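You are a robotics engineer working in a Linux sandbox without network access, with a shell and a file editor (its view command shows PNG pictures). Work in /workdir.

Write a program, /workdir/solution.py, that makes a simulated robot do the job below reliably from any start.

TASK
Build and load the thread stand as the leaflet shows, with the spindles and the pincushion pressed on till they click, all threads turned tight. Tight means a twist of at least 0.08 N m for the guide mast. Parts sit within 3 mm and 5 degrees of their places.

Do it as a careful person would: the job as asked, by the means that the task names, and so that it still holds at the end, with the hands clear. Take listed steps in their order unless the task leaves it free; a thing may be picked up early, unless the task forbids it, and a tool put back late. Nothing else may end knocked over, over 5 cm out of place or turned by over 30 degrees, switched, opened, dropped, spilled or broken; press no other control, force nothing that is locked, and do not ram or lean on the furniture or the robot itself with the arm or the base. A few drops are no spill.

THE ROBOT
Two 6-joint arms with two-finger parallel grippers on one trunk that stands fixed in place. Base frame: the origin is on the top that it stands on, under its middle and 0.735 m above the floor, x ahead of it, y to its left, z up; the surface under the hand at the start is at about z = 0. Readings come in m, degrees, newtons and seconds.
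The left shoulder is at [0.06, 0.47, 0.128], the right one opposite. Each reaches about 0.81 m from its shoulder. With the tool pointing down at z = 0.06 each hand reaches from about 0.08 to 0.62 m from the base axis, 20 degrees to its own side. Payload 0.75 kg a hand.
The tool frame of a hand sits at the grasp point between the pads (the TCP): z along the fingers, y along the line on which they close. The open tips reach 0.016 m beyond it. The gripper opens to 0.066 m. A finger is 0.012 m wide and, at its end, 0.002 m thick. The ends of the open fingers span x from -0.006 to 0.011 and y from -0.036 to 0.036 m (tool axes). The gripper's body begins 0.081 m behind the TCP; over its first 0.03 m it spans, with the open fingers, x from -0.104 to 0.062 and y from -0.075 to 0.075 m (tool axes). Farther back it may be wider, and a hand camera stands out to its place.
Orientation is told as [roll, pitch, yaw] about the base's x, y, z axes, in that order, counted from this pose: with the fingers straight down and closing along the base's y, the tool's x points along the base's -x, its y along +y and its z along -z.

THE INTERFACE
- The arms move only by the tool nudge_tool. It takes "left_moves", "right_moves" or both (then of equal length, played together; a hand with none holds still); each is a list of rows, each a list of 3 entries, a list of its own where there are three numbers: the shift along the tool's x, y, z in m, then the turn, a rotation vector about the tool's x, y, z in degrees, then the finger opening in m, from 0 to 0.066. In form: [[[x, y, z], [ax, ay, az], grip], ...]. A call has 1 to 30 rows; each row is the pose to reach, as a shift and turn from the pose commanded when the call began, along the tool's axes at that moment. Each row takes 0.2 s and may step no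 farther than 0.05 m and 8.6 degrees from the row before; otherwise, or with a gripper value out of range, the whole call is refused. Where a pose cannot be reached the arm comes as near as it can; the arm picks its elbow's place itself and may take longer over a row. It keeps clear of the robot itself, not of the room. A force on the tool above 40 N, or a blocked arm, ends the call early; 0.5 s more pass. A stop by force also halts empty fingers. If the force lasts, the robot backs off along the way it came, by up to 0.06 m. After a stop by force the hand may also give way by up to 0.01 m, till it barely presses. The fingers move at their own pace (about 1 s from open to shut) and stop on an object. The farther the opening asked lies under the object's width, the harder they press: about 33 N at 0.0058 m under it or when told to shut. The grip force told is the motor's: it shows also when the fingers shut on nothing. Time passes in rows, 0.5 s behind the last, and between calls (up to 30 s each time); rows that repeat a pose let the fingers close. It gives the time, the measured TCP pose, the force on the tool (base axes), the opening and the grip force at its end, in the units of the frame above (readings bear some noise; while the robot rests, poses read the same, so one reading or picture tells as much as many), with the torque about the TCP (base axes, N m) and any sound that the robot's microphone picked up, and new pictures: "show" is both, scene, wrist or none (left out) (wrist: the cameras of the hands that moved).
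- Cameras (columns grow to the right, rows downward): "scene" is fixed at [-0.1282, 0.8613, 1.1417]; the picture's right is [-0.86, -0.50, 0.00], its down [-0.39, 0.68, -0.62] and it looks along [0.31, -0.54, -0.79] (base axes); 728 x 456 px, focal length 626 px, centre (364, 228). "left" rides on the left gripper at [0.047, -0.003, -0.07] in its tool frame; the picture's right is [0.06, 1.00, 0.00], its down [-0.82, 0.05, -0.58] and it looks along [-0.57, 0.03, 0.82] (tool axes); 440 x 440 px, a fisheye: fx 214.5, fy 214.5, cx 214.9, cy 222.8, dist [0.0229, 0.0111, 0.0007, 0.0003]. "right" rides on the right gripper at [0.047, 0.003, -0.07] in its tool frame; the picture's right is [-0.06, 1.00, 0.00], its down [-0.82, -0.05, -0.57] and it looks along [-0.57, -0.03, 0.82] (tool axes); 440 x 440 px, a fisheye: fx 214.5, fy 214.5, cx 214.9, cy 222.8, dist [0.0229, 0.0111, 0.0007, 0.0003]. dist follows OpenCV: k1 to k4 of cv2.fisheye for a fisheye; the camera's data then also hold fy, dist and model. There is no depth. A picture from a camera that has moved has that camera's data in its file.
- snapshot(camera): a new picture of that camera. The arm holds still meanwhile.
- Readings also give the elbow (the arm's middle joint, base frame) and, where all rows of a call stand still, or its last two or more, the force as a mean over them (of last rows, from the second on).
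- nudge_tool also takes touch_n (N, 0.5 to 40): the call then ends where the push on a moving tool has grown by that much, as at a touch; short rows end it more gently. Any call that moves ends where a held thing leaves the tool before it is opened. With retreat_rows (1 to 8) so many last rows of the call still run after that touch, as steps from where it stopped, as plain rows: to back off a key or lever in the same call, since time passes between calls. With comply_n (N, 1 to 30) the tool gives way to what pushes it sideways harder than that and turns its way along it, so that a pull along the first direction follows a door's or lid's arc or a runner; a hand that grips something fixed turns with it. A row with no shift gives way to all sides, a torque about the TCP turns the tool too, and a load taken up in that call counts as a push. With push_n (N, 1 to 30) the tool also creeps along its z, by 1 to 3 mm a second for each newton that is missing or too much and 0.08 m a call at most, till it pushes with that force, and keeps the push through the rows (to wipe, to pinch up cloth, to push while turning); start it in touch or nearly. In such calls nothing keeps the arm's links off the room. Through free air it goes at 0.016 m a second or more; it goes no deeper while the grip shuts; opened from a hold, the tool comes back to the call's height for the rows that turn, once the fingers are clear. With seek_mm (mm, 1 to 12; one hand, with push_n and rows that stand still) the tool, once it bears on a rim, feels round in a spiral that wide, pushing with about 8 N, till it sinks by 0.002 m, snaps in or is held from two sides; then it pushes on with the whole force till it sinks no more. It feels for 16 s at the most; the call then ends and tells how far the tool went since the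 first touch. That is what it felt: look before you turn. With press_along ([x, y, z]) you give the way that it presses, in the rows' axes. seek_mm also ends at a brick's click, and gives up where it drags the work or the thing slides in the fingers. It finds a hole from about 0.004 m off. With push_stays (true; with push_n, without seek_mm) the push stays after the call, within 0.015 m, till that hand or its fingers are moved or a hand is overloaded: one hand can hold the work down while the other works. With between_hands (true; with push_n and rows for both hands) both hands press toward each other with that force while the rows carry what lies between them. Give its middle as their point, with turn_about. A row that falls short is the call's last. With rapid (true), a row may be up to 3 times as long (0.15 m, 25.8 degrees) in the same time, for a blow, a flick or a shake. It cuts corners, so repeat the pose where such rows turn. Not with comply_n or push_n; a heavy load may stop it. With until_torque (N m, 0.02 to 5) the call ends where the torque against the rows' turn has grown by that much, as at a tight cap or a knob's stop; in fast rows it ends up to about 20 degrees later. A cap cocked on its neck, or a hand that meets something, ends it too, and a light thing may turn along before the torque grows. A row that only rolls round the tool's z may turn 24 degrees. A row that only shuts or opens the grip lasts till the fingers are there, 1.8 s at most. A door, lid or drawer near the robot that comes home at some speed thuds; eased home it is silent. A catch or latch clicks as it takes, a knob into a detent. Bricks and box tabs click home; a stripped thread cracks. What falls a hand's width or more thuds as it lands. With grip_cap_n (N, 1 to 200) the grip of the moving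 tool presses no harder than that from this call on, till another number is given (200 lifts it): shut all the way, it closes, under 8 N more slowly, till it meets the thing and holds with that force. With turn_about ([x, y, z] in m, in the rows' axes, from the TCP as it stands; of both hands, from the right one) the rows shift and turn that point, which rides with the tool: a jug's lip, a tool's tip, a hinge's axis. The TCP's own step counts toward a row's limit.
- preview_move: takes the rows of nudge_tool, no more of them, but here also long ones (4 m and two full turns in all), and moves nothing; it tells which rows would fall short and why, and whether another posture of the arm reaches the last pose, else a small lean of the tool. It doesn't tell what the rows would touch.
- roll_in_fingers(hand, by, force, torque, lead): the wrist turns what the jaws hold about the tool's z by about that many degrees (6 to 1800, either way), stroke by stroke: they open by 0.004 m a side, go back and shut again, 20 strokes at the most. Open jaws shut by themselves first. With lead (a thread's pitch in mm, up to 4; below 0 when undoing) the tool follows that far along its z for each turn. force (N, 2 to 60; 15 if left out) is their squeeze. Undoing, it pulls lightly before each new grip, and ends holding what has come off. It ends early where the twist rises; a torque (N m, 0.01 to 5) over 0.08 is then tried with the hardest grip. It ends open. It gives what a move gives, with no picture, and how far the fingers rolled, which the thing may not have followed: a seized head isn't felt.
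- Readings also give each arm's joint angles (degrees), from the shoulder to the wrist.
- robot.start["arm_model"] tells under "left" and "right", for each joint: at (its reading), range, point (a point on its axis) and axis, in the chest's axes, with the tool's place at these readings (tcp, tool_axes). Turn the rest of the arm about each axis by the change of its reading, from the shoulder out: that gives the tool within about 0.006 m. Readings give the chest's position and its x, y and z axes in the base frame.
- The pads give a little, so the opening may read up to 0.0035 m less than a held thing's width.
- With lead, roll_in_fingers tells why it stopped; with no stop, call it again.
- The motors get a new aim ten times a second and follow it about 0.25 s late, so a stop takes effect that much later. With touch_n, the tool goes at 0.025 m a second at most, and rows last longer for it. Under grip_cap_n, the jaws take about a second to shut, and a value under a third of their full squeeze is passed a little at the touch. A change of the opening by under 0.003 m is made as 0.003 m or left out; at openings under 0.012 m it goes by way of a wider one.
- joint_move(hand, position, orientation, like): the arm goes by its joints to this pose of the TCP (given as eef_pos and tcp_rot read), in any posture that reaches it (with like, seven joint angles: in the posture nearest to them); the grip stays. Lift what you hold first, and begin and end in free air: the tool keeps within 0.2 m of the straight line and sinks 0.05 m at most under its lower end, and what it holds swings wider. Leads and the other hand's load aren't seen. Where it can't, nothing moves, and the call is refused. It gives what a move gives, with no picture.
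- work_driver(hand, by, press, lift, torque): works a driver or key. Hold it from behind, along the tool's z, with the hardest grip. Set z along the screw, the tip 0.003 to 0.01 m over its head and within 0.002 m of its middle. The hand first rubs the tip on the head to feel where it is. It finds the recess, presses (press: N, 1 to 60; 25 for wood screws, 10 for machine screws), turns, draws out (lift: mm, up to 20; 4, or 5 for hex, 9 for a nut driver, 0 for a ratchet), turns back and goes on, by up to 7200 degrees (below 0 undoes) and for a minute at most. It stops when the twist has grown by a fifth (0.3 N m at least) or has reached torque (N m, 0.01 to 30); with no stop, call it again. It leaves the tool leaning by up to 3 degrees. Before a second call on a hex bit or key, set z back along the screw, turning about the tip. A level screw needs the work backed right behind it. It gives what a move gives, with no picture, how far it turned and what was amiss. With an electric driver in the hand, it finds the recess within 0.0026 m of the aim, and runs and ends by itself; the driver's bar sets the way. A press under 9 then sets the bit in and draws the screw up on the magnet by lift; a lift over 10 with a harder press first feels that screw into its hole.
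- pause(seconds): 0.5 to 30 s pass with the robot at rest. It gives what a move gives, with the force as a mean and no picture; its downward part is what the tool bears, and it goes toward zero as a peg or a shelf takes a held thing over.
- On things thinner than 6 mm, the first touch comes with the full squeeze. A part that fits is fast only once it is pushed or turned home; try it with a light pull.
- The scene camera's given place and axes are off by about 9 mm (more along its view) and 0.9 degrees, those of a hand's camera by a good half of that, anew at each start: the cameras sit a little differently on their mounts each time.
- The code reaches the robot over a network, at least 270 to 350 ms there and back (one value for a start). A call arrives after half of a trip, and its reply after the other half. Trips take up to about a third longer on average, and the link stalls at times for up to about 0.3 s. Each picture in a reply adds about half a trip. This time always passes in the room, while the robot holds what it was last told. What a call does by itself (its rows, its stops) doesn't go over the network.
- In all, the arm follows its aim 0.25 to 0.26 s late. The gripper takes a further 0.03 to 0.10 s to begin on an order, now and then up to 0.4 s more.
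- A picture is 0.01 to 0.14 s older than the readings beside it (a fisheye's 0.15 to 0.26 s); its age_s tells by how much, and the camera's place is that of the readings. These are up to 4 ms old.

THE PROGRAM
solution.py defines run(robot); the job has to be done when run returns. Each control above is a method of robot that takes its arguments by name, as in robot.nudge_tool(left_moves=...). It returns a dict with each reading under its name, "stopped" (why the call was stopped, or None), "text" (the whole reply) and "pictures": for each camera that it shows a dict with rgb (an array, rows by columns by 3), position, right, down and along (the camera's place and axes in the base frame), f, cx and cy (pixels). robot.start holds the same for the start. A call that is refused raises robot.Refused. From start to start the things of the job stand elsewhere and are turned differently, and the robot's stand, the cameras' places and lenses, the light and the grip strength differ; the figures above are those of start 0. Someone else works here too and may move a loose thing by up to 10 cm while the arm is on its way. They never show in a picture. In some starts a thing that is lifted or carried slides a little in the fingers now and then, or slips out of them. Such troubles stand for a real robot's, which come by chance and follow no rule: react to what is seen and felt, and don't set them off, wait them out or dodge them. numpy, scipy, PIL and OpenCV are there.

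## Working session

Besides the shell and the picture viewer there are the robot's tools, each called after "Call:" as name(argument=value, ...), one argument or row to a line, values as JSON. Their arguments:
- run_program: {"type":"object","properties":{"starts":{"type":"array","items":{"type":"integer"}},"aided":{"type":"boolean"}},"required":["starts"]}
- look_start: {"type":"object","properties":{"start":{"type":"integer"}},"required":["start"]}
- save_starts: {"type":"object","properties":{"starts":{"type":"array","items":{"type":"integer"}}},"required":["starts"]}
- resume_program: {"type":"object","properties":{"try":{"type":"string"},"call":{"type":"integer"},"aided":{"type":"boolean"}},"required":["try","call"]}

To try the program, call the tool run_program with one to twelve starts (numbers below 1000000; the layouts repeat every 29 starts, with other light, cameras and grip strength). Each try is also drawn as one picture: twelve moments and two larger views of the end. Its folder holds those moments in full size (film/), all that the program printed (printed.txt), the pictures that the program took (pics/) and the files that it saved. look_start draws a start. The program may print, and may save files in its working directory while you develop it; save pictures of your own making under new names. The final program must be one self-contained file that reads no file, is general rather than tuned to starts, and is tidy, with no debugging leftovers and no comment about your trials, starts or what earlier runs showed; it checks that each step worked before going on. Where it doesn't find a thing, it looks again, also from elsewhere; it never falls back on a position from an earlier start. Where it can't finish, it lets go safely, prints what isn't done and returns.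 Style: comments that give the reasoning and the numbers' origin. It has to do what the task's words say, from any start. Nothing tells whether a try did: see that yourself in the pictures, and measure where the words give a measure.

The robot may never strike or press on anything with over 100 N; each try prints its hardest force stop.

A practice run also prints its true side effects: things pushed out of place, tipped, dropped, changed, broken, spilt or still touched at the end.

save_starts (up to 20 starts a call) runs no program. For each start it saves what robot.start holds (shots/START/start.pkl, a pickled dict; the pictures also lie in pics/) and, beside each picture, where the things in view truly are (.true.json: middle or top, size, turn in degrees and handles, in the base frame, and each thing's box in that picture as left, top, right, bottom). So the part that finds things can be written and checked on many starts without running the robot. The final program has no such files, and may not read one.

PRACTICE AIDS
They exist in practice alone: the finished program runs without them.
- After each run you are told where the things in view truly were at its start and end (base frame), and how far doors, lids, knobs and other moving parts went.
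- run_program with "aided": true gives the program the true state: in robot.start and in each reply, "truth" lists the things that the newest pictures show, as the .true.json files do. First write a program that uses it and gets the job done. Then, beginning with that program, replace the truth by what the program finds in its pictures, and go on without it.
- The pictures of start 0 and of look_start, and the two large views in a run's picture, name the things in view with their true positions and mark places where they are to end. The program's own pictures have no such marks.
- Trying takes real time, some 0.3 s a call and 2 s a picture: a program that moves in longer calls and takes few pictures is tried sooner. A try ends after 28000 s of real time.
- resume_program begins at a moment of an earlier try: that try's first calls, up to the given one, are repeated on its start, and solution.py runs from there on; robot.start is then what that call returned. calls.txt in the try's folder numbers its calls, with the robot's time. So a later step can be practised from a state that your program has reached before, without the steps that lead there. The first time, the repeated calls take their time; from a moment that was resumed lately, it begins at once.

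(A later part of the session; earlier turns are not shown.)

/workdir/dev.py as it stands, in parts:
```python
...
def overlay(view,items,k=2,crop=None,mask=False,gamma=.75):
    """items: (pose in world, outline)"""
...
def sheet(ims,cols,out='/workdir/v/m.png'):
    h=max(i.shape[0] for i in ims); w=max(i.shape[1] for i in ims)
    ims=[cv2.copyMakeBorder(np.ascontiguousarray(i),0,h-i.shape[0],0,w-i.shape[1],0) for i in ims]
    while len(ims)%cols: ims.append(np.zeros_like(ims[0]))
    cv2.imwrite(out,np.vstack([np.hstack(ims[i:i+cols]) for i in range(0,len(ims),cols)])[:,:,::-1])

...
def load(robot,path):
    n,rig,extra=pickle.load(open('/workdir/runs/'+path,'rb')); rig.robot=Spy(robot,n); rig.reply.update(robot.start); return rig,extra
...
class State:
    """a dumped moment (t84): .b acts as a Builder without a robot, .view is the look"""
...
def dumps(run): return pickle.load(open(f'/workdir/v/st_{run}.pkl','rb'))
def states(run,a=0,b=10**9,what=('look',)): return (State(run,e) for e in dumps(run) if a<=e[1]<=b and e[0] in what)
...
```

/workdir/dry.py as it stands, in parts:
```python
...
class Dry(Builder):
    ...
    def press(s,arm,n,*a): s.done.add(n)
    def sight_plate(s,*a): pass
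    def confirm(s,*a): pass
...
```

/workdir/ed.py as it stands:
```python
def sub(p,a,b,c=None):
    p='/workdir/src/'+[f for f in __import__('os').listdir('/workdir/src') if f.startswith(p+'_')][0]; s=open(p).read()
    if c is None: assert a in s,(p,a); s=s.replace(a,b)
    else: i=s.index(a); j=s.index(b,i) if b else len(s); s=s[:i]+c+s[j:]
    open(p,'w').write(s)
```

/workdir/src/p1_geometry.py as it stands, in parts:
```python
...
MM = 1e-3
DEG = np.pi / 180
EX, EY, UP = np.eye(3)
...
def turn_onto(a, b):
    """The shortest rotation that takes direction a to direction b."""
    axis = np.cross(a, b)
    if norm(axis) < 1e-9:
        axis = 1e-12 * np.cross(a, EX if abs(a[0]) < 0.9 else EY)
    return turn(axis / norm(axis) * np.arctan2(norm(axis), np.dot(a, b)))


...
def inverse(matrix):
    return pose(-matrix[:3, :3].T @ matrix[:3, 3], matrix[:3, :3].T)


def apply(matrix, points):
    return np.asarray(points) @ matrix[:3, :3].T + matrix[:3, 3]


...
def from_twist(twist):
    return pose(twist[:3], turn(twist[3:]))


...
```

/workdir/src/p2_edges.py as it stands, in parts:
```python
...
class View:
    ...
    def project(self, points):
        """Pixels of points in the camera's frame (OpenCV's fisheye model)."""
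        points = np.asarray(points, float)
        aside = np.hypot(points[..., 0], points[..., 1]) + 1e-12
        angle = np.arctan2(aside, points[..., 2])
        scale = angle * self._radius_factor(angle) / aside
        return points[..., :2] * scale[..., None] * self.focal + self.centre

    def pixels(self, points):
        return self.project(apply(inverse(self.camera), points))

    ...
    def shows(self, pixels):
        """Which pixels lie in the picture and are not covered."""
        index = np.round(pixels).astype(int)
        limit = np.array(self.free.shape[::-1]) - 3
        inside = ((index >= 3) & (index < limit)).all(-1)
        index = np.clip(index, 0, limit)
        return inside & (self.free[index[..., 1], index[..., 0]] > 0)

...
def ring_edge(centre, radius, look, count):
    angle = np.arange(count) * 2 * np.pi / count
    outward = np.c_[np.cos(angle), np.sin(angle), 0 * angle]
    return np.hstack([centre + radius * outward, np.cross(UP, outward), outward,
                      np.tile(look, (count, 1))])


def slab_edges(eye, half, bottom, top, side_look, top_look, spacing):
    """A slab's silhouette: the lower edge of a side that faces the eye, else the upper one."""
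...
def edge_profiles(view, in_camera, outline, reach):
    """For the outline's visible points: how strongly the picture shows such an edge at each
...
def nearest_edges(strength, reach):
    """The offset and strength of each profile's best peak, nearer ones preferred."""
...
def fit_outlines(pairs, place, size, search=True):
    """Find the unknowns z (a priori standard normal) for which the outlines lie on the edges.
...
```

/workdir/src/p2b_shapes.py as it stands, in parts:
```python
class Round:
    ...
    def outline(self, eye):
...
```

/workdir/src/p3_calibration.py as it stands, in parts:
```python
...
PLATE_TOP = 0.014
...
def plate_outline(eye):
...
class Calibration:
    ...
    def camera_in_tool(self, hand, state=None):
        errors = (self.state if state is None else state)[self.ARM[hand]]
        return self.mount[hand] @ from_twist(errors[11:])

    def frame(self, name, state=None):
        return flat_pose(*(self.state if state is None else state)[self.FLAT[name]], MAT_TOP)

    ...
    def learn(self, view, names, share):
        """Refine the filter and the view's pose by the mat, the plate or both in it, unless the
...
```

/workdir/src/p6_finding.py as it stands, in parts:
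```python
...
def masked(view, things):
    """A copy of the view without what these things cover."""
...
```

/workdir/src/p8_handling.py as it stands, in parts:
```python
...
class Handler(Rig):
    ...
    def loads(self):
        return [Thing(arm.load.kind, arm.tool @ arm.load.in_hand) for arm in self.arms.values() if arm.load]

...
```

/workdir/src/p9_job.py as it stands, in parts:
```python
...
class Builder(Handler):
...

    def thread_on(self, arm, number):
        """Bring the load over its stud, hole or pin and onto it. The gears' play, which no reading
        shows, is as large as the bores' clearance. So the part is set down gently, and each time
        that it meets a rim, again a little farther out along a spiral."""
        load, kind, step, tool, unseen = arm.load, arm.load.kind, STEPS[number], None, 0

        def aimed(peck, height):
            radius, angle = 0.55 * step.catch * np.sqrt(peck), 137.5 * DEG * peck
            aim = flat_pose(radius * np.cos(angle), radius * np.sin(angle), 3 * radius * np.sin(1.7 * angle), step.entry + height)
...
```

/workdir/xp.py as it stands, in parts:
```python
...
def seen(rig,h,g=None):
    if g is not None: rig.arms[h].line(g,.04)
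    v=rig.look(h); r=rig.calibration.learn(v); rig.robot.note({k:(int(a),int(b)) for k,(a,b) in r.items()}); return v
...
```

View /workdir/v/m.png

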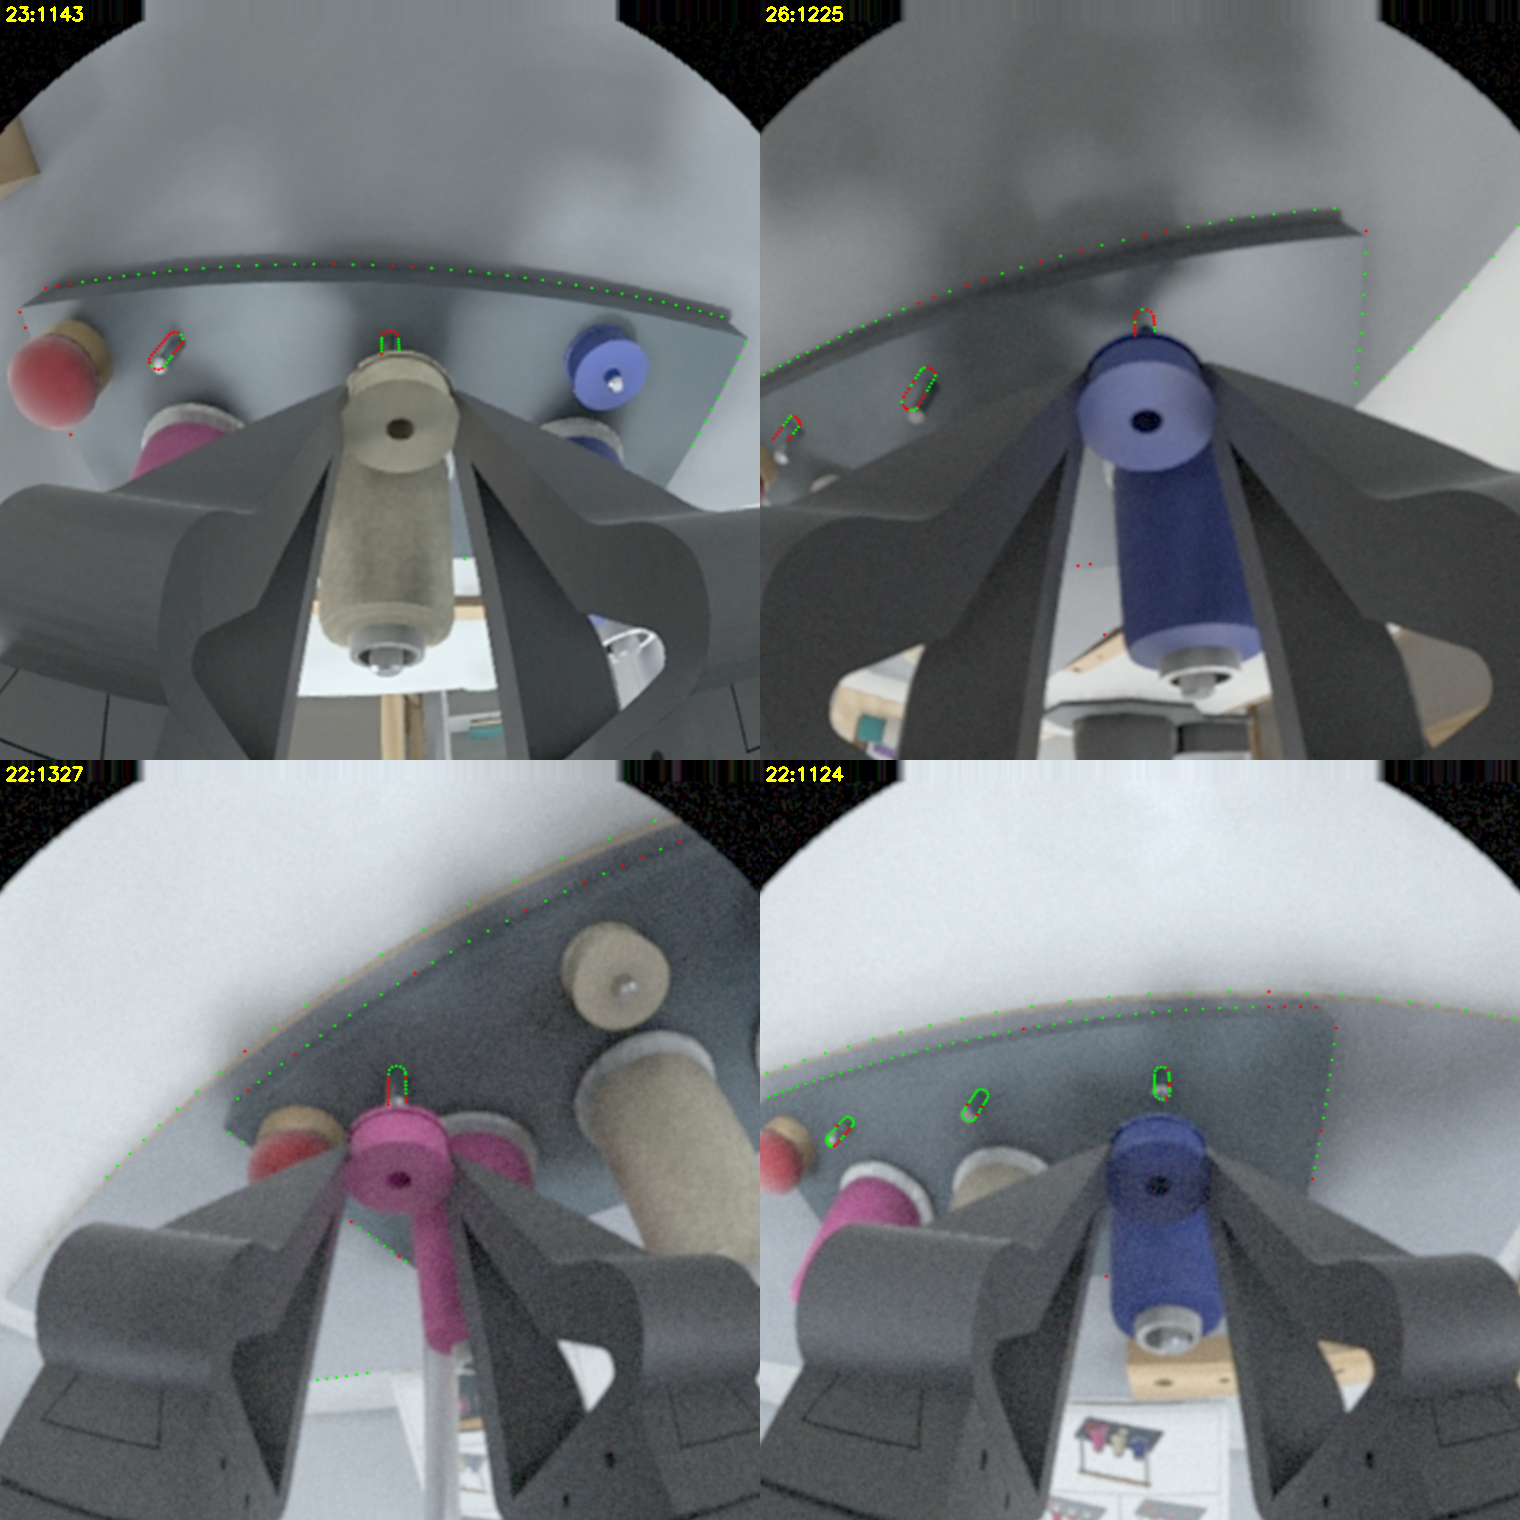

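```bash
cd /workdir && cat > t86.py <<'E'
from dev import *
ims=[]
for run,n in (('031_start23',1143),('031_start26',1225),('031_start22',1124),('031_start5',1059),('031_start6',1152),('031_start2',1029),('031_start13',1200)):
    s=next(x for x in states(run,n,n+400) if x.arm.load and 'bobbin' in x.arm.load.kind.name and 'thread_on' in x.ctx); b=s.b; v=s.view; b.learn(v); P=b.scene.plate.pose
    for p in [*PINS,np.array([0,-.065,.007]),np.array([-.125,-.06,.007])]:
        c=v.pixels(apply(P,p+.008*UP*(p[1]>-.05))); im=overlay(v,[],k=6,crop=(*c,19),gamma=.55); im=np.ascontiguousarray(im); cv2.putText(im,'%s:%d'%(run[9:],s.n),(3,14),0,.5,(255,255,0),1); ims.append(im)
sheet(ims,5)
E
python3 t86.py
```

```text
(no output)
```

View /workdir/v/m.png

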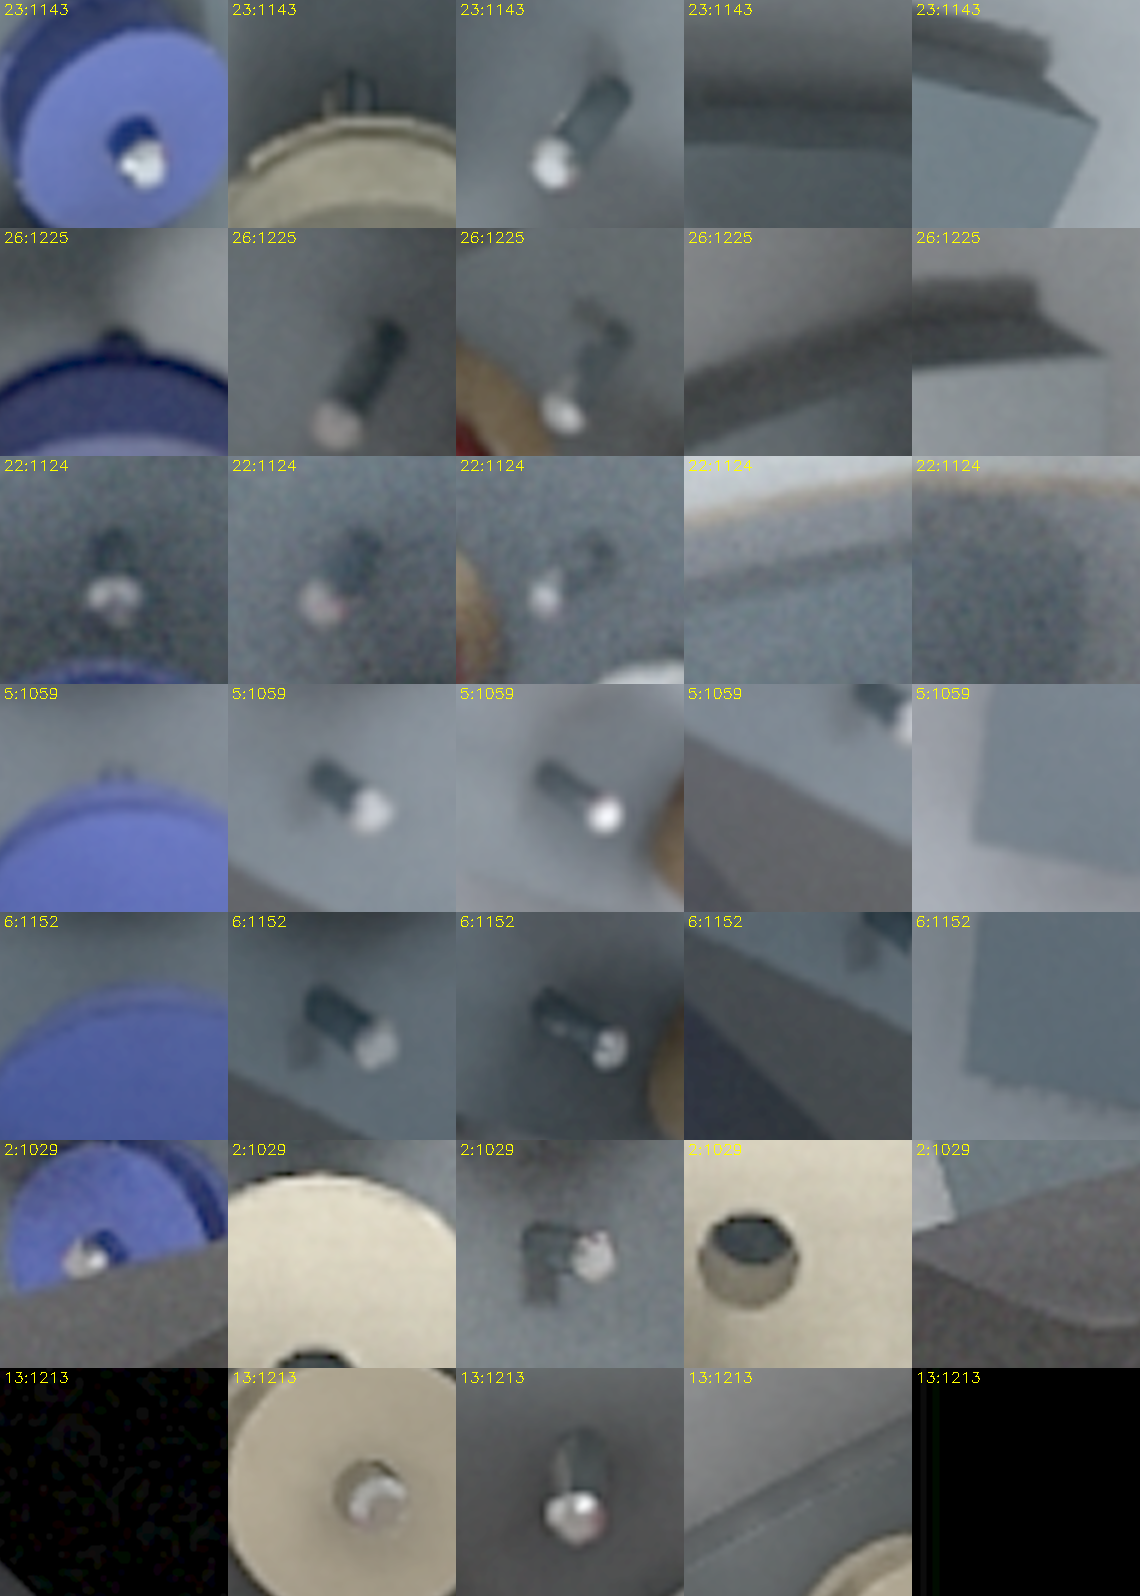

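```bash
cd /workdir && cat t76.py | head -50; cat src/p2b_shapes.py; cat src/p6_finding.py
```

```text
"""bundle adjustment of turned shapes. spec(theta)-> list of (profile, look, rings)"""
from dev import *
A=ANY_SHADE
def outline_of(spec):
    parts=[Round(p,l,r,spacing=1.5) for p,l,r in spec]
    return lambda eye: np.vstack([q.outline(eye) for q in parts])
def nodes(spec): return np.array([c[:2] for p,l,r in spec for c in list(p)+list(r)],float)
def blend(spec,pts):
    """weights of nodes for each point"""
    rz=np.c_[np.hypot(pts[:,0],pts[:,1]),pts[:,2]]/MM; N=nodes(spec); W=np.zeros((len(pts),len(N))); best=np.full(len(pts),9.); i0=0
    for p,l,r in spec:
        segs=[(i0+i,i0+i+1) for i in range(len(p)-1)]+[(i0+len(p)+i,)*2 for i in range(len(r))]
        for a,b in segs:
            d=N[b]-N[a]; t=np.clip((rz-N[a])@d/(d@d+1e-9),0,1); e=np.linalg.norm(rz-N[a]-t[:,None]*d,axis=1); m=e<best-1e-6
            W[m]=0; W[m,a]+=1-t[m]; W[m,b]+=t[m]; best[m]=e[m]
        i0+=len(p)+len(r)
    return W
def param(o,k=1):
    v,M=o['view'],o['p0']
    if o['ctx']=='track':
        pad=v.tool@pose(PAD); sp=k*np.array([2.5*MM,.4*MM,4*MM,.4*DEG,3*DEG,0]); return sp,lambda z:pad@from_twist(sp*z)@inverse(pad)@M
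    sp=k*np.array([3*MM,3*MM,.8*MM,.4*DEG,.4*DEG,0]); return sp,lambda z:M@from_twist(sp*z)
def bundle(obs,make,theta,names,sd,iters=6,show=True,shade=False):
    theta=np.array(theta,float); t0=theta.copy(); sd=np.array(sd,float)
    for o in obs: o.setdefault('p0',o['pose'].copy())
    for it in range(iters):
        spec=make(*theta); ol=outline_of(spec); dN=np.array([nodes(make(*(theta+e)))-nodes(spec) for e in np.eye(len(theta))])
        H=np.diag(1/sd**2); g=(t0-theta)/sd**2; merits=[]
        for o in obs:
            v=o['view']; C=inverse(v.camera); sp,f=param(o); oo=any_shade(ol) if shade or o['ctx']=='track' else ol
            z0=o.get('z',np.zeros(6)); fit=fit_outlines([(v,oo)],lambda z:[C@f(z)],6); z=fit.z; M=f(z); o['fit']=M; o['merit']=fit.found[0]/(fit.seen[0]+3); merits.append(o['merit'])
            E=oo(inverse(C@M)[:3,3]); E=E[v.shows(v.project(apply(C@M,E[:,:3])))]
            if len(E)<10: continue
            reach=3 if it<iters-2 else 2
            st,J=edge_profiles(v,C@M,oo,reach); d,h=nearest_edges(st,reach); w=np.clip(h/EDGE_FLOOR-1,0,2)/2/(1+(d/(.45*reach))**2)**2/.7**2*.3
            tw=np.array([to_twist(inverse(M)@f(z+1e-3*e)) for e in np.eye(6)]).T/1e-3; Jp=J@tw
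            W=blend(spec,E[:,:3]); rad=unit(E[:,:3]*[1,1,0]); Js=MM*np.array([(W@n[:,0])*(J[:,:3]*rad).sum(1)+(W@n[:,1])*J[:,2] for n in dN]).T
            P=Jp.T@(Jp*w[:,None])+np.eye(6); B=Js.T@(Jp*w[:,None]); bp=Jp.T@(w*d)-z
            H+=Js.T@(Js*w[:,None])-B@np.linalg.solve(P,B.T); g+=Js.T@(w*d)-B@np.linalg.solve(P,bp)
        theta+=np.linalg.solve(H,g)
        if show and (it in(0,iters-2,iters-1)): print(' '.join('%s=%.2f'%x for x in zip(names.split(),theta)),'merit %.2f/%.2f'%(np.mean(merits),np.percentile(merits,10)),flush=True)
    print('sd',np.sqrt(np.diag(np.linalg.inv(H))))
    return theta
def upright(O): return [o for o in O if o['ctx']=='track' or angle_between(o['pose'][:3,2],UP)<.01]
def firsts(O):
    seen=set(); out=[]
    for o in O:
        if o['ctx']!='track' or (o['run'],o['pick']) not in seen: out.append(o)
        if o['ctx']=='track': seen.add((o['run'],o['pick']))
    return out
class Round:
    """A turned shape: (radius, height) corners in mm from the foot up, and how its
    silhouette looks. rings are further circles in it: (radius, height, look)."""

    def __init__(self, profile, look, rings=(), spacing=2.5):
        corners = MM * np.array([(0, profile[0][1]), *profile, (0, profile[-1][1])], float)
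        self.radii, self.heights = corners.T
        self.look, self.spacing = look, spacing * MM
        rise = unit(np.diff(corners, axis=0))
        self.normals = np.c_[rise[:, 1], -rise[:, 0]]  # of each face: outward and upward parts
        # Each convex corner is a circle, of which a stretch can be part of the silhouette.
        circles = [(self._circle(*corners[i + 1], look), self.normals[i], self.normals[i + 1])
                   for i in range(len(rise) - 1)
                   if rise[i, 0] * rise[i + 1, 1] - rise[i, 1] * rise[i + 1, 0] > 1e-3]
        self.circles = np.vstack([points for points, _, _ in circles])
        self.faces = [np.vstack([c[0][:, 6:9] * c[k][0] + UP * c[k][1] for c in circles]) for k in (1, 2)]
        self.rings = np.vstack([np.zeros((0, 13))] + [self._circle(MM * r, MM * z, ring_look)
                                                      for r, z, ring_look in rings])

    def _circle(self, radius, height, look):
        return ring_edge(height * UP, radius, look, max(12, int(2 * np.pi * radius / self.spacing)))

    def radius_at(self, height):
        return np.interp(height, self.heights + 1e-9 * np.arange(len(self.heights)), self.radii, 0, 0)

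    def _hidden(self, points, eye, beyond):
        """Whether the shape lies before these points, or with beyond, anywhere on their rays."""
        steps = 3 * self.radii.max() * np.linspace(-1 if beyond else 0.02, 1, 41) ** 3
        probes = points[:, None] + steps[:, None] * unit(eye - points)[:, None]
        return (np.hypot(probes[..., 0], probes[..., 1]) < self.radius_at(probes[..., 2]) - 0.3 * MM).any(1)

    def outline(self, eye):
        rim = self.circles.copy()
        facing = [((eye - rim[:, :3]) * normals).sum(1) for normals in self.faces]
        rim[:, 6:9] = unit(self.faces[0] * abs(facing[1])[:, None] + self.faces[1] * abs(facing[0])[:, None])
        edges = [rim[facing[0] * facing[1] < 0]]
        bearing, distance = np.arctan2(eye[1], eye[0]), np.hypot(eye[0], eye[1]) + 1e-9
        for i, (outward, upward) in enumerate(self.normals):
            radii, heights = self.radii[i:i + 2], self.heights[i:i + 2]
            count = int(round(np.hypot(np.ptp(radii), np.ptp(heights)) / self.spacing))
            if outward < 0.05 or not count:
                continue
            cosine = (radii[0] - upward / outward * (eye[2] - heights[0])) / distance
            for side in (1, -1) if abs(cosine) < 1 else ():
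                radial = about_z(bearing + side * np.arccos(cosine))[:, 0]
                ends = radii[:, None] * radial + heights[:, None] * UP
                edges.append(line_edge(*ends, outward * radial + upward * UP, self.look, min(count, 14)))
        edges = np.vstack(edges)
        edges = edges[~self._hidden(edges[:, :3], eye, True)]
        return np.vstack([edges, self.rings[~self._hidden(self.rings[:, :3], eye, False)]])




# ----------------------------------------------------------------------------
# Finding things. Where the pictures, laid out on a level plane, agree on a
# part's colour, its outline is tried in each way in which it can lie.
# ----------------------------------------------------------------------------
CELL = 0.0025
TABLE = np.stack(np.meshgrid(np.arange(0.05, 0.8, CELL), np.arange(-0.6, 0.65, CELL), indexing="ij"), -1)


def from_above(views, height, feature):
    """The mean of feature(view), a picture, over the views, as laid out on a level plane.
    A view counts the more, the nearer it is. Gives also the sum of the weights."""
    points = np.dstack([TABLE, np.full(TABLE.shape[:2], height)])
    total, weights = 0, 1e-3
    for view in views:
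        pixels = view.pixels(points).astype(np.float32)
        weight = view.shows(pixels) * (0.3 / np.linalg.norm(points - view.camera[:3, 3], axis=-1)) ** 2
        total = total + weight * cv2.remap(np.float32(feature(view)), pixels, None, cv2.INTER_LINEAR)
        weights = weights + weight
    return total / weights, weights


def best_rectangle(image, half, rim, yaws):
    """x, y and yaw of the rectangle in which the image stands out most from a rim round it."""
    size = int((norm(half) + 2 * rim) / CELL)
    grid = CELL * np.mgrid[-size:size + 1, -size:size + 1].transpose(1, 2, 0)
    found = []
    for yaw in yaws:
        beyond = (abs(grid @ about_z(yaw)[:2, :2]) - half).max(-1)
        inner, outer = (-rim < beyond) & (beyond < 0), (0 < beyond) & (beyond < rim)
        score = cv2.filter2D(image, -1, inner / inner.sum() - outer / outer.sum(),
                             borderType=cv2.BORDER_REPLICATE)
        found.append((score.max(), *TABLE.reshape(-1, 2)[score.argmax()], yaw))
    return np.array(max(found)[1:])


def logarithm(view):
    return np.log(cv2.GaussianBlur(np.float32(view.rgb), (0, 0), 0.7) + 6)


def darkness(view):
    level = logarithm(view).mean(2)
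    return np.clip(np.percentile(level[view.free > 0], 90) - level, 0, 0.6)


def plate_tint(view):
    tint = logarithm(view) @ [-1, 0.5, 0.5]
    return np.clip(tint - np.median(tint[view.free > 0]), -0.05, 0.25)


def likeness(rgb, colour):
    """From 0 to 1 for each white-balanced pixel: how much it is of this colour."""
    red, green, blue = np.moveaxis(rgb, -1, 0)
    tone = (red - green + 1j * (blue - (red + green) / 2)) / ((red + green + blue) / 3 + 8) / colour.tone
    return np.clip(abs(tone) / 0.3 - 1, 0, 1) * np.exp(-0.5 * (np.angle(tone) / colour.spread) ** 2)


def spots(view, size, operation):
    """How much darker (black hat) or brighter (top hat) than round about the things are that
    are narrower than size px in every direction; edges and stripes don't count."""
    level, line = logarithm(view).min(2), np.eye(size, dtype=np.uint8)
    lines = np.ones((1, size), np.uint8), np.ones((size, 1), np.uint8), line, line[::-1].copy()
    return np.min([cv2.morphologyEx(level, operation, line) for line in lines], 0)


def evidence(kind, view):
    if kind.colours:
        rgb = cv2.GaussianBlur(np.float32(view.rgb / view.white), (0, 0), 0.8)
        return np.max([likeness(rgb, colour) for colour in kind.colours], 0)
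    # A white holder is bright on the mat; on the white table, only its dark bore gives it away.
    amid_white = cv2.erode(darkness(view), np.ones((13, 13))) < 0.3
    bore = cv2.dilate(spots(view, 13, cv2.MORPH_BLACKHAT) * amid_white, np.ones((5, 5)))
    return 3 * (np.clip(bore - 0.1, 0, 0.3) + np.clip(spots(view, 35, cv2.MORPH_TOPHAT) - 0.3, 0, 0.1))


def masked(view, things):
    """A copy of the view without what these things cover."""
    view = copy.copy(view)
    view.free = view.free.copy()
    for thing in things:
        view.cover(thing.points)
    return view


def views_of(point, views, things, count=4):
    """The nearest views that show a point, without what stands before it."""
    found = []
    for view in sorted(views, key=lambda view: norm(view.camera[:3, 3] - point)):
        eye = view.camera[:3, 3]
        if len(found) < count and view.shows(view.pixels(point)):
            ray = np.linspace(point, eye, 40)[1:]
            found.append(masked(view, [thing for thing in things if thing.kind not in (PLATE, EASEL)
                                       and 0 < thing.distance(ray).argmin() and thing.distance(ray).min() < 0.15]))
    return found


def colour_match(kind, views, where):
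    """How well the side of a part that faces the cameras shows its colours, from 0 to 1.
    Of two colours, the second begins 10.5 mm above the foot, as on the pincushion."""
    matches = []
    for view in views:
        toward = unit(apply(inverse(where), view.camera[:3, 3]) - kind.middle)
        probes = kind.skin[:, None] + np.linspace(0.003, 2 * kind.radius, 8)[:, None] * toward
        points = kind.skin[kind.distance(probes).min(1) > 0.001]
        pixels = view.pixels(apply(where, points - 0.15 * (points - kind.middle)))
        rgb = view.colours(pixels) / view.white
        matches.append(np.where(points[:, 2] < 0.0105, likeness(rgb, kind.colours[0]),
                                likeness(rgb, kind.colours[-1]))[view.shows(pixels)])
    return np.concatenate(matches).sum() / (sum(map(len, matches)) + 1)


def fit_pose(kind, views, where, shift, rise, tilt, spin=0.0):
    """The part's pose near a guess that is so uncertain, and its merit from 0 to 1: the
    share of its edges that is found, lessened if its colour is missing."""
    if not views:
        return where, 0.0
    spread, middle = np.r_[shift, shift, rise, tilt, tilt, spin], apply(where, kind.middle)
    cameras = [inverse(view.camera) for view in views]

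    def part_at(z):
        step = spread * z[:6]
        return pose(middle + step[:3], where[:3, :3] @ turn(step[3:])) @ pose(-kind.middle)

    def place(z):
        # Each picture may be off by about a pixel against the others.
        part, slips = part_at(z), 0.2 * DEG * z[6:].reshape(-1, 2)
        return [pose(rotation=turn([*slip, 0])) @ camera @ part for slip, camera in zip(slips, cameras)]

    fit = fit_outlines([(view, kind.outline) for view in views], place, 6 + 2 * len(views))
    # A few edge points, or a pose far from the guess, prove little.
    merit = fit.found.sum() / (fit.seen.sum() + 12) - 0.01 * max(0, fit.z[:6] @ fit.z[:6] - 8)
    if kind.colours:
        match = colour_match(kind, views, part_at(fit.z))
        if DEBUG: DEBUG(kind.name, 'tilt %.0f edges %.2f colour %.2f' % (angle_between(part_at(fit.z)[:3, 2], UP) / DEG, merit, match))
        merit *= min(1.0, 0.3 + 1.3 * match)  # bores, tubes and flanges take up a part of it
    return part_at(fit.z), merit


def plate_place(views):
    """x, y and yaw of the plate, from its tint; the wooden peg tells its ends apart."""
    x, y, yaw = best_rectangle(from_above(views, MAT_TOP + PLATE_TOP, plate_tint)[0],
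                               PLATE_HALF, 0.02, DEG * np.arange(0, 180, 4))
    warmth = from_above(views, MAT_TOP + PLATE_TOP + 0.005, lambda view: evidence(CUSHION, view))[0]
    pegs = [apply(flat_pose(x, y, yaw + half_turn), PEG)[:2] for half_turn in (0, np.pi)]
    yaw += np.pi * np.argmax([warmth[np.linalg.norm(TABLE - peg, axis=-1) < 0.016].max(initial=0) for peg in pegs])
    return x, y, wrap(yaw)


def easel_pose(views, mat):
    """The easel stands 0.03 m behind the mat and leans back by 30 degrees. The dark panel
    of its leaflet lies 0.05 m up the slope and 0.1 m to the right of the middle."""
    slope = mat @ pose((0, MAT_HALF[1] + 0.029, -MAT_TOP), turn(-30 * DEG * EX))
    along = np.arange(-0.15, 0.35, 0.004)
    points = apply(slope, np.stack(np.broadcast_arrays(along[:, None], 0, np.linspace(0.03, 0.07, 5)), -1))
    total, count = 0, 0.3
    for view in views:
        pixels = view.pixels(points).astype(np.float32)
        total = total + view.shows(pixels) * cv2.remap(darkness(view), pixels, None, cv2.INTER_LINEAR)
        count = count + view.shows(pixels)
    panel = along[gaussian_filter1d((total / count).mean(1), 10).argmax()]
    return slope @ pose((panel - 0.1, 0, 0))


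SURE = 0.45  # a merit that wrong places stay well under
DEBUG = None


class Scene:
    """What is known to be on the table, apart from what the hands hold."""

    def __init__(self, calibration):
        self.calibration = calibration
        self.plate = Thing(PLATE, None)
        self.retries = 0  # how often the step at hand has failed
        self.things = [Thing(POST, np.eye(4))] + [Thing(FOOT, pose(shoulder * [1, 1, 0])) for shoulder in SHOULDER.values()]

    @property
    def mat(self):
        return self.calibration.frame("mat")

    def all(self, kind):
        return [thing for thing in self.things if thing.kind is kind]

    def loose(self, kind):
        return [thing for thing in self.all(kind) if thing.carrier is not self.plate]

    def without(self, *left_out):
        return [thing for thing in self.things if thing not in left_out]

    def forget(self, thing):
        self.things = [other for other in self.things if thing not in (other, other.carrier)]

    def update(self):
        """Move the plate to where the filter has it, and all things along with their carriers."""
        self.plate.pose = self.calibration.frame("plate")
        for thing in self.things:
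            if thing.carrier is not None:
                thing.pose = thing.carrier.pose @ thing.seat

    def ground(self, points):
        """The height of the mat, or of the bare table, under points."""
        return MAT_TOP * (abs(apply(inverse(self.mat), points)[..., :2]) < MAT_HALF).all(-1)

    def on_table(self, points):
        """How far points are from the table's nearest edge."""
        return (TABLE_HALF - abs(apply(inverse(self.mat), points)[..., :2])).min(-1)

    def off_walls(self, points):
        """How far points are from the walls, which stand along the table's right and far edges."""
        return (TABLE_HALF - apply(inverse(self.mat), points)[..., :2]).min(-1)

    def levels(self, kind):
        """What a part can lie on: each a frame in its top face and its half sizes."""
        blocks = [(thing.pose, thing.kind.solids[0].half) for thing in self.all(PLATE) + self.all(RACK) if kind is not RACK]
        return [(self.mat, MAT_HALF)] + [(shifted(where, 2 * half[2] * UP), half[:2]) for where, half in blocks]

    def rested(self, kind, xy, rotation):
        """The pose of a part so turned, with its middle over xy, let down till it touches."""
        where = pose((*xy, 0), rotation) @ pose(-kind.middle)
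        points = apply(where, kind.points)
        floor = np.max([top[2, 3] * (abs(apply(inverse(top), points)[:, :2]) < half).all(1)
                        for top, half in self.levels(kind)], 0)
        return shifted(where, (floor - points[:, 2]).max() * UP)

    def lying(self, kind, xy, yaw=0.0):
        """The ways in which a part can lie at a place, the likeliest first: each a pose, how
        uncertain its tilt is, and a handicap for the freedom that this gives the fit."""
        flat = self.rested(kind, xy, about_z(yaw))
        yield flat, 0.5 * DEG, 0.0
        for (top, half), axis in itertools.product(self.levels(kind), (0, 1)):
            local = apply(inverse(top) @ flat, kind.points)
            sign = np.sign(local[:, axis].mean())
            beyond = sign * local[:, axis] - half[axis]
            if beyond.min() < 0.005 and beyond.mean() > -0.006 and abs(local[:, 1 - axis]).min() < half[1 - axis]:
                # With its middle past an edge, it tips over that edge till its far side lands.
                for reach in beyond.max() + np.array([-0.003, 0.003]):
                    slope = np.arcsin(min(0.7, MAT_TOP / max(reach, MM)))
                    tipped = turn(slope * sign * np.cross(UP, top[:3, axis])) @ about_z(yaw)
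                    yield self.rested(kind, xy, tipped), 0.2 * slope + DEG, 0.03
        for tilt in kind.rests:
            for heading in np.arange(0, 2 * np.pi, np.pi / 6) if tilt < 3 else [0]:
                yield self.rested(kind, xy, about_z(heading) @ about_y(tilt)), (9 if tilt < 3 else 2) * DEG, 0.06

    def identify(self, kind, views, xy, shift, yaw=0.0, last=None):
        """The best of the ways in which a part can lie near xy, or lay when last seen: (merit, pose)."""
        best, spin = (-1.0, None), 0 if kind.round else 2 * DEG
        guesses = list(self.lying(kind, xy, yaw))
        if last is not None and angle_between(last[:3, 2], UP) > 2 * DEG:
            guesses.insert(0, (self.rested(kind, xy, last[:3, :3]), 2 * DEG, 0.01))
        for guess, tilt, handicap in guesses:
            if best[0] < 0.85 - 2 * handicap:
                where, merit = fit_pose(kind, views, guess, shift, 0.0007 + 0.02 * tilt, tilt, spin)
                if not handicap:  # it stands flat, which tells its height and tilt better than a picture
                    where = self.rested(kind, apply(where, kind.middle)[:2], about_z(yaw_of(where)))
                best = max(best, (merit - handicap, where), key=lambda entry: entry[0])
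        return best

    def find(self, kind, views, count=1):
        """The best few places, as (merit, pose), for parts of a kind that are not known yet."""
        height = 0.034 if kind is HOLDER else MAT_TOP + kind.middle[2]
        known = [thing for thing in self.things if thing.kind not in (PLATE, POST, FOOT)]
        votes, weights = from_above([masked(view, known) for view in views], height,
                                    lambda view: evidence(kind, view))
        votes *= weights / (weights + 0.3)
        if not kind.round:
            *xy, yaw = best_rectangle(votes, kind.solids[0].half[:2], 0.02, DEG * np.arange(0, 180, 3))
            return [self.identify(kind, views_of(np.r_[xy, height], views, known), xy, 0.005, yaw)]
        inner, outer = (cv2.GaussianBlur(votes, (0, 0), part * kind.radius / CELL) for part in (0.28, 1.0))
        points = np.dstack([TABLE, np.full(votes.shape, 0.04)])
        votes = (inner - outer) * (self.on_table(points) > 0.025)
        for thing in self.things:
            votes[thing.distance(points) < 0.2 * kind.radius] = 0
        found = []
        while len(found) < count + 3 and sum(merit > SURE for merit, _ in found) < count and votes.max() > 0.1:
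            xy = TABLE.reshape(-1, 2)[votes.argmax()]
            merit, where = self.identify(kind, views_of(np.r_[xy, height], views, known, 3), xy, 0.3 * kind.radius)
            if DEBUG: DEBUG('==', kind.name, xy / MM, votes.max(), merit)
            votes[np.linalg.norm(TABLE - xy, axis=-1) < 1.7 * kind.radius] = 0
            if all(norm(apply(where, kind.middle) - apply(other, kind.middle)) > 0.02 for _, other in found):
                found.append((merit, where))
        return sorted(found, key=lambda entry: -entry[0])[:count]
```

```bash
cd /workdir && python3 - <<'E'
from ed import sub
sub('p3','''    edges += [ring_edge(hole, HOLE_RADIUS, DARKER, 10) for hole in HOLES]
    for place, shape in ((STUDS[0], STUD_SHAPE), (STUDS[1], STUD_SHAPE), (PEG, PEG_SHAPE)):
        edges.append(shape.outline(eye - place) + np.r_[place, np.zeros(10)])
    return np.vstack(edges)
''','''    # Where a side is seen broadly, the top is brighter than that.
    creases = slab_edges(np.zeros(3), PLATE_HALF, 0, PLATE_TOP, None, BRIGHTER, 0.006)
    edges.append(creases[((eye - creases[:, :3]) * creases[:, 6:9]).sum(1) > 0.15 * eye[2]])
    edges += [ring_edge(hole, HOLE_RADIUS, DARKER, 10) for hole in HOLES]
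    for place, shape in ((STUDS[0], STUD_SHAPE), (STUDS[1], STUD_SHAPE), (PEG, PEG_SHAPE)):
        edges.append(shape.outline(eye - place) + np.r_[place, np.zeros(10)])
    # A pin's round tip mirrors the ceiling, and so shows as a bright disc from all sides.
    for tip in np.array(PINS) + TIP_HEIGHT * UP:
        disc = ring_edge(np.zeros(3), TIP_RADIUS, BRIGHTER, 12)
        disc[:, :9] = (disc[:, :9].reshape(-1, 3) @ turn_onto(UP, eye - tip).T).reshape(-1, 9)
        edges.append(disc + np.r_[tip, np.zeros(10)])
    return np.vstack(edges)
''')
sub('p3','''STUD_SHAPE = Round''','''TIP_HEIGHT, TIP_RADIUS = 0.0148, 0.0023
STUD_SHAPE = Round''')
E
grep -n "def turn_onto" -A6 src/p1_geometry.py
cat > t87.py <<'E'
"""bundle adjustment of the plate's model"""
from dev import *
import dev
names='tipz tipr piny pinx top hx hy studx study pegx pegy holex'.split(); theta=np.array([14.8,2.3,-46.5,68,14,130,65,110,47,110,-43,68.]); t0=theta.copy(); sd=np.array([2,1,1,1,1,.01,1,1,1,1,1,1])
def setp(t):
    t=t*MM; dev.TIP_HEIGHT,dev.TIP_RADIUS,dev.PLATE_TOP=t[0],t[1],t[4]; dev.PLATE_HALF=np.array([t[5],t[6]])
    dev.PINS=[np.array([x,t[2],t[4]]) for x in(-t[3],0,t[3])]; dev.STUDS=[np.array([x,t[8],t[4]]) for x in(-t[7],t[7])]; dev.PEG=np.array([t[9],t[10],t[4]]); dev.HOLES=[np.array([x,0,t[4]]) for x in(-t[11],0,t[11])]
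obs=[]
for run in ('031_start5','031_start6','031_start2','031_start13','031_start22','031_start23','031_start26'):
    S=[e for e in dumps(run) if e[0]=='look' and 'sight_plate' in e[3] and e[1]<1300]
    for e in S[::5]:
        s=State(run,e); b=s.b; b.learn(s.view)
        if s.view.shows_plate: obs.append((masked(s.view,b.loads()+[t for t in b.scene.things if t.kind not in(PLATE,POST,FOOT)]),b.scene.plate.pose))
print(len(obs)); sp=np.r_[1.5*MM,1.5*MM,1*MM,.25*DEG,.25*DEG,.4*DEG]
for it in range(4):
    H=np.diag(1/sd**2); g=(t0-theta)/sd**2; cls={}
    for v,M0 in obs:
        setp(theta); C=inverse(v.camera); f=lambda z:M0@from_twist(sp*z); fit=fit_outlines([(v,plate_outline)],lambda z:[C@f(z)],6); z=fit.z; M=f(z); eye=inverse(C@M)[:3,3]
        E=plate_outline(eye); ok=v.shows(v.project(apply(C@M,E[:,:3]))); D=[]
        for e in np.eye(len(theta)): setp(theta+1e-3*e); E2=plate_outline(eye); D.append((E2-E)[ok,:3]/1e-3 if len(E2)==len(E) else 0*E[ok,:3])
        setp(theta); st,J=edge_profiles(v,C@M,plate_outline,2); d,h=nearest_edges(st,2); w=np.clip(h/EDGE_FLOOR-1,0,2)/2/(1+(d/.9)**2)**2/.7**2*.3
        Jp=J*sp; Js=np.array([(J[:,:3]*x).sum(1) for x in D]).T
        P=Jp.T@(Jp*w[:,None])+np.eye(6); B=Js.T@(Jp*w[:,None]); bp=Jp.T@(w*d)-z
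        H+=Js.T@(Js*w[:,None])-B@np.linalg.solve(P,B.T); g+=Js.T@(w*d)-B@np.linalg.solve(P,bp)
        for e,dd,hh in zip(E[ok],d,h): cls.setdefault((tuple(e[9:12].round(1)),e[2]>.02),[]).append((dd,hh))
    theta+=np.linalg.solve(H,g); print(' '.join('%s=%.2f'%x for x in zip(names,theta)),flush=True)
print(np.sqrt(np.diag(np.linalg.inv(H))))
for k,a in cls.items(): a=np.array(a); gd=a[:,1]>EDGE_FLOOR; print(np.array(k[0]),k[1],len(a),'found %.2f'%(gd&(abs(a[:,0])<1)).mean(),'median %.2f sd %.2f strength %.3f'%(np.median(a[gd,0]),a[gd,0].std(),np.median(a[:,1])))
E
python3 t87.py
```

```text
47:def turn_onto(a, b):
48-    """The shortest rotation that takes direction a to direction b."""
49-    axis = np.cross(a, b)
50-    if norm(axis) < 1e-9:
51-        axis = 1e-12 * np.cross(a, EX if abs(a[0]) < 0.9 else EY)
52-    return turn(axis / norm(axis) * np.arctan2(norm(axis), np.dot(a, b)))
53-
145
tipz=14.89 tipr=2.27 piny=-46.29 pinx=68.04 top=13.82 hx=130.00 hy=64.95 studx=110.04 study=47.04 pegx=110.09 pegy=-43.02 holex=68.04
tipz=14.92 tipr=2.25 piny=-46.20 pinx=68.07 top=13.80 hx=130.00 hy=64.94 studx=110.06 study=47.07 pegx=110.14 pegy=-43.03 holex=68.06
tipz=14.95 tipr=2.23 piny=-46.15 pinx=68.08 top=13.79 hx=130.00 hy=64.93 studx=110.07 study=47.08 pegx=110.16 pegy=-43.05 holex=68.07
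tipz=14.96 tipr=2.22 piny=-46.12 pinx=68.09 top=13.78 hx=130.00 hy=64.93 studx=110.07 study=47.09 pegx=110.18 pegy=-43.06 holex=68.07
[0.11 0.02 0.06 0.07 0.1  0.01 0.04 0.13 0.13 0.13 0.11 0.09]
[ 1.6 -0.6 -0.6] False 1328 found 0.71 median -0.01 sd 0.66 strength 0.048
[ 2. -1. -1.] False 7159 found 0.84 median 0.04 sd 0.54 strength 0.042
[-0.3 -0.3 -0.3] False 710 found 0.85 median 0.01 sd 0.38 strength 0.113
[-1.5  0.6  0.6] False 232 found 0.80 median 0.05 sd 0.61 strength 0.107
[-1.5  0.6  0.6] True 123 found 0.87 median 0.01 sd 0.62 strength 0.107
[-0.8  0.2  0.5] False 241 found 0.75 median -0.27 sd 0.51 strength 0.100
[-0.8  0.2  0.5] True 148 found 0.95 median -0.21 sd 0.30 strength 0.126
[-0.3 -0.3 -0.3] True 2317 found 0.91 median -0.04 sd 0.51 strength 0.278
[0.3 0.3 0.3] False 809 found 0.98 median -0.06 sd 0.41 strength 0.352
```

```bash
cd /workdir && python3 - <<'E'
from ed import sub
sub('p3','TIP_HEIGHT, TIP_RADIUS = 0.0148, 0.0023','TIP_HEIGHT, TIP_RADIUS = 0.0148, 0.0022')
sub('p3','np.array([x, -0.0465, PLATE_TOP])','np.array([x, -0.046, PLATE_TOP])')
sub('p3','''    def learn(self, view, names, share):''','''        if DEBUG: DEBUG('learn',''','''    def _fit_view(self, view, names, covariance):
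        factor, size = np.linalg.cholesky(covariance), len(self.state)

        def place(z):
            state = self.state + factor @ z[:size]
            tool = self.tool(view.hand, view.joints, state) @ from_twist(self.JITTER * z[size:])
            world = inverse(tool @ self.camera_in_tool(view.hand, state))
            return [world @ self.frame(name, state) for name in names]

        outlines = {"mat": mat_outline, "plate": plate_outline}
        return fit_outlines([(view, outlines[name]) for name in names], place, size + 6), factor

    def learn(self, view, names, share):
        """Refine the filter and the view's pose by the mat, the plate or both in it, unless the
        picture has less than this share of their edges. Gives those that it shows clearly."""
        fit, factor = self._fit_view(view, names, self.covariance)
        if names[-1] == "plate" and fit.found[-1] < 0.85 * fit.seen[-1]:
            # The plate slides easily. It is taken to have been nudged if that explains clearly more edges.
            nudged = self._fit_view(view, names, self.covariance + np.diag(np.r_[np.zeros(37), 0.004, 0.004, 0.025] ** 2))
            if nudged[0].found.sum() > fit.found.sum() + 5 + 0.04 * fit.seen[-1]:
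                fit, factor = nudged
                if DEBUG: DEBUG('note', 'nudged', (factor @ fit.z[:40])[37:] * [1e3, 1e3, 57], fit.found, fit.seen)
''')
E
sed -n '/def _fit_view/,/^def tool_reading/p' src/p3_calibration.py; cat ed.py
```

```text
    def _fit_view(self, view, names, covariance):
        factor, size = np.linalg.cholesky(covariance), len(self.state)

        def place(z):
            state = self.state + factor @ z[:size]
            tool = self.tool(view.hand, view.joints, state) @ from_twist(self.JITTER * z[size:])
            world = inverse(tool @ self.camera_in_tool(view.hand, state))
            return [world @ self.frame(name, state) for name in names]

        outlines = {"mat": mat_outline, "plate": plate_outline}
        return fit_outlines([(view, outlines[name]) for name in names], place, size + 6), factor

    def learn(self, view, names, share):
        """Refine the filter and the view's pose by the mat, the plate or both in it, unless the
        picture has less than this share of their edges. Gives those that it shows clearly."""
        fit, factor = self._fit_view(view, names, self.covariance)
        if names[-1] == "plate" and fit.found[-1] < 0.85 * fit.seen[-1]:
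            # The plate slides easily. It is taken to have been nudged if that explains clearly more edges.
            nudged = self._fit_view(view, names, self.covariance + np.diag(np.r_[np.zeros(37), 0.004, 0.004, 0.025] ** 2))
            if nudged[0].found.sum() > fit.found.sum() + 5 + 0.04 * fit.seen[-1]:
                fit, factor = nudged
                if DEBUG: DEBUG('note', 'nudged', (factor @ fit.z[:40])[37:] * [1e3, 1e3, 57], fit.found, fit.seen)
        if DEBUG: DEBUG('learn', names, fit.found, fit.seen, '%.1f' % norm(fit.z))
        if fit.found.sum() < 12 or (fit.found < share * fit.seen - 6).any() or norm(fit.z) > 7:
            return []
        view.jitter = from_twist(self.JITTER * fit.z[size:])
        self._absorb(fit, factor)
        self.locate(view)
        return list(itertools.compress(names, fit.found > np.clip(0.7 * fit.seen, 10, 25)))


def tool_reading(reply, hand):
def sub(p,a,b,c=None):
    p='/workdir/src/'+[f for f in __import__('os').listdir('/workdir/src') if f.startswith(p+'_')][0]; s=open(p).read()
    if c is None: assert a in s,(p,a); s=s.replace(a,b)
    else: i=s.index(a); j=s.index(b,i) if b else len(s); s=s[:i]+c+s[j:]
    open(p,'w').write(s)
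```

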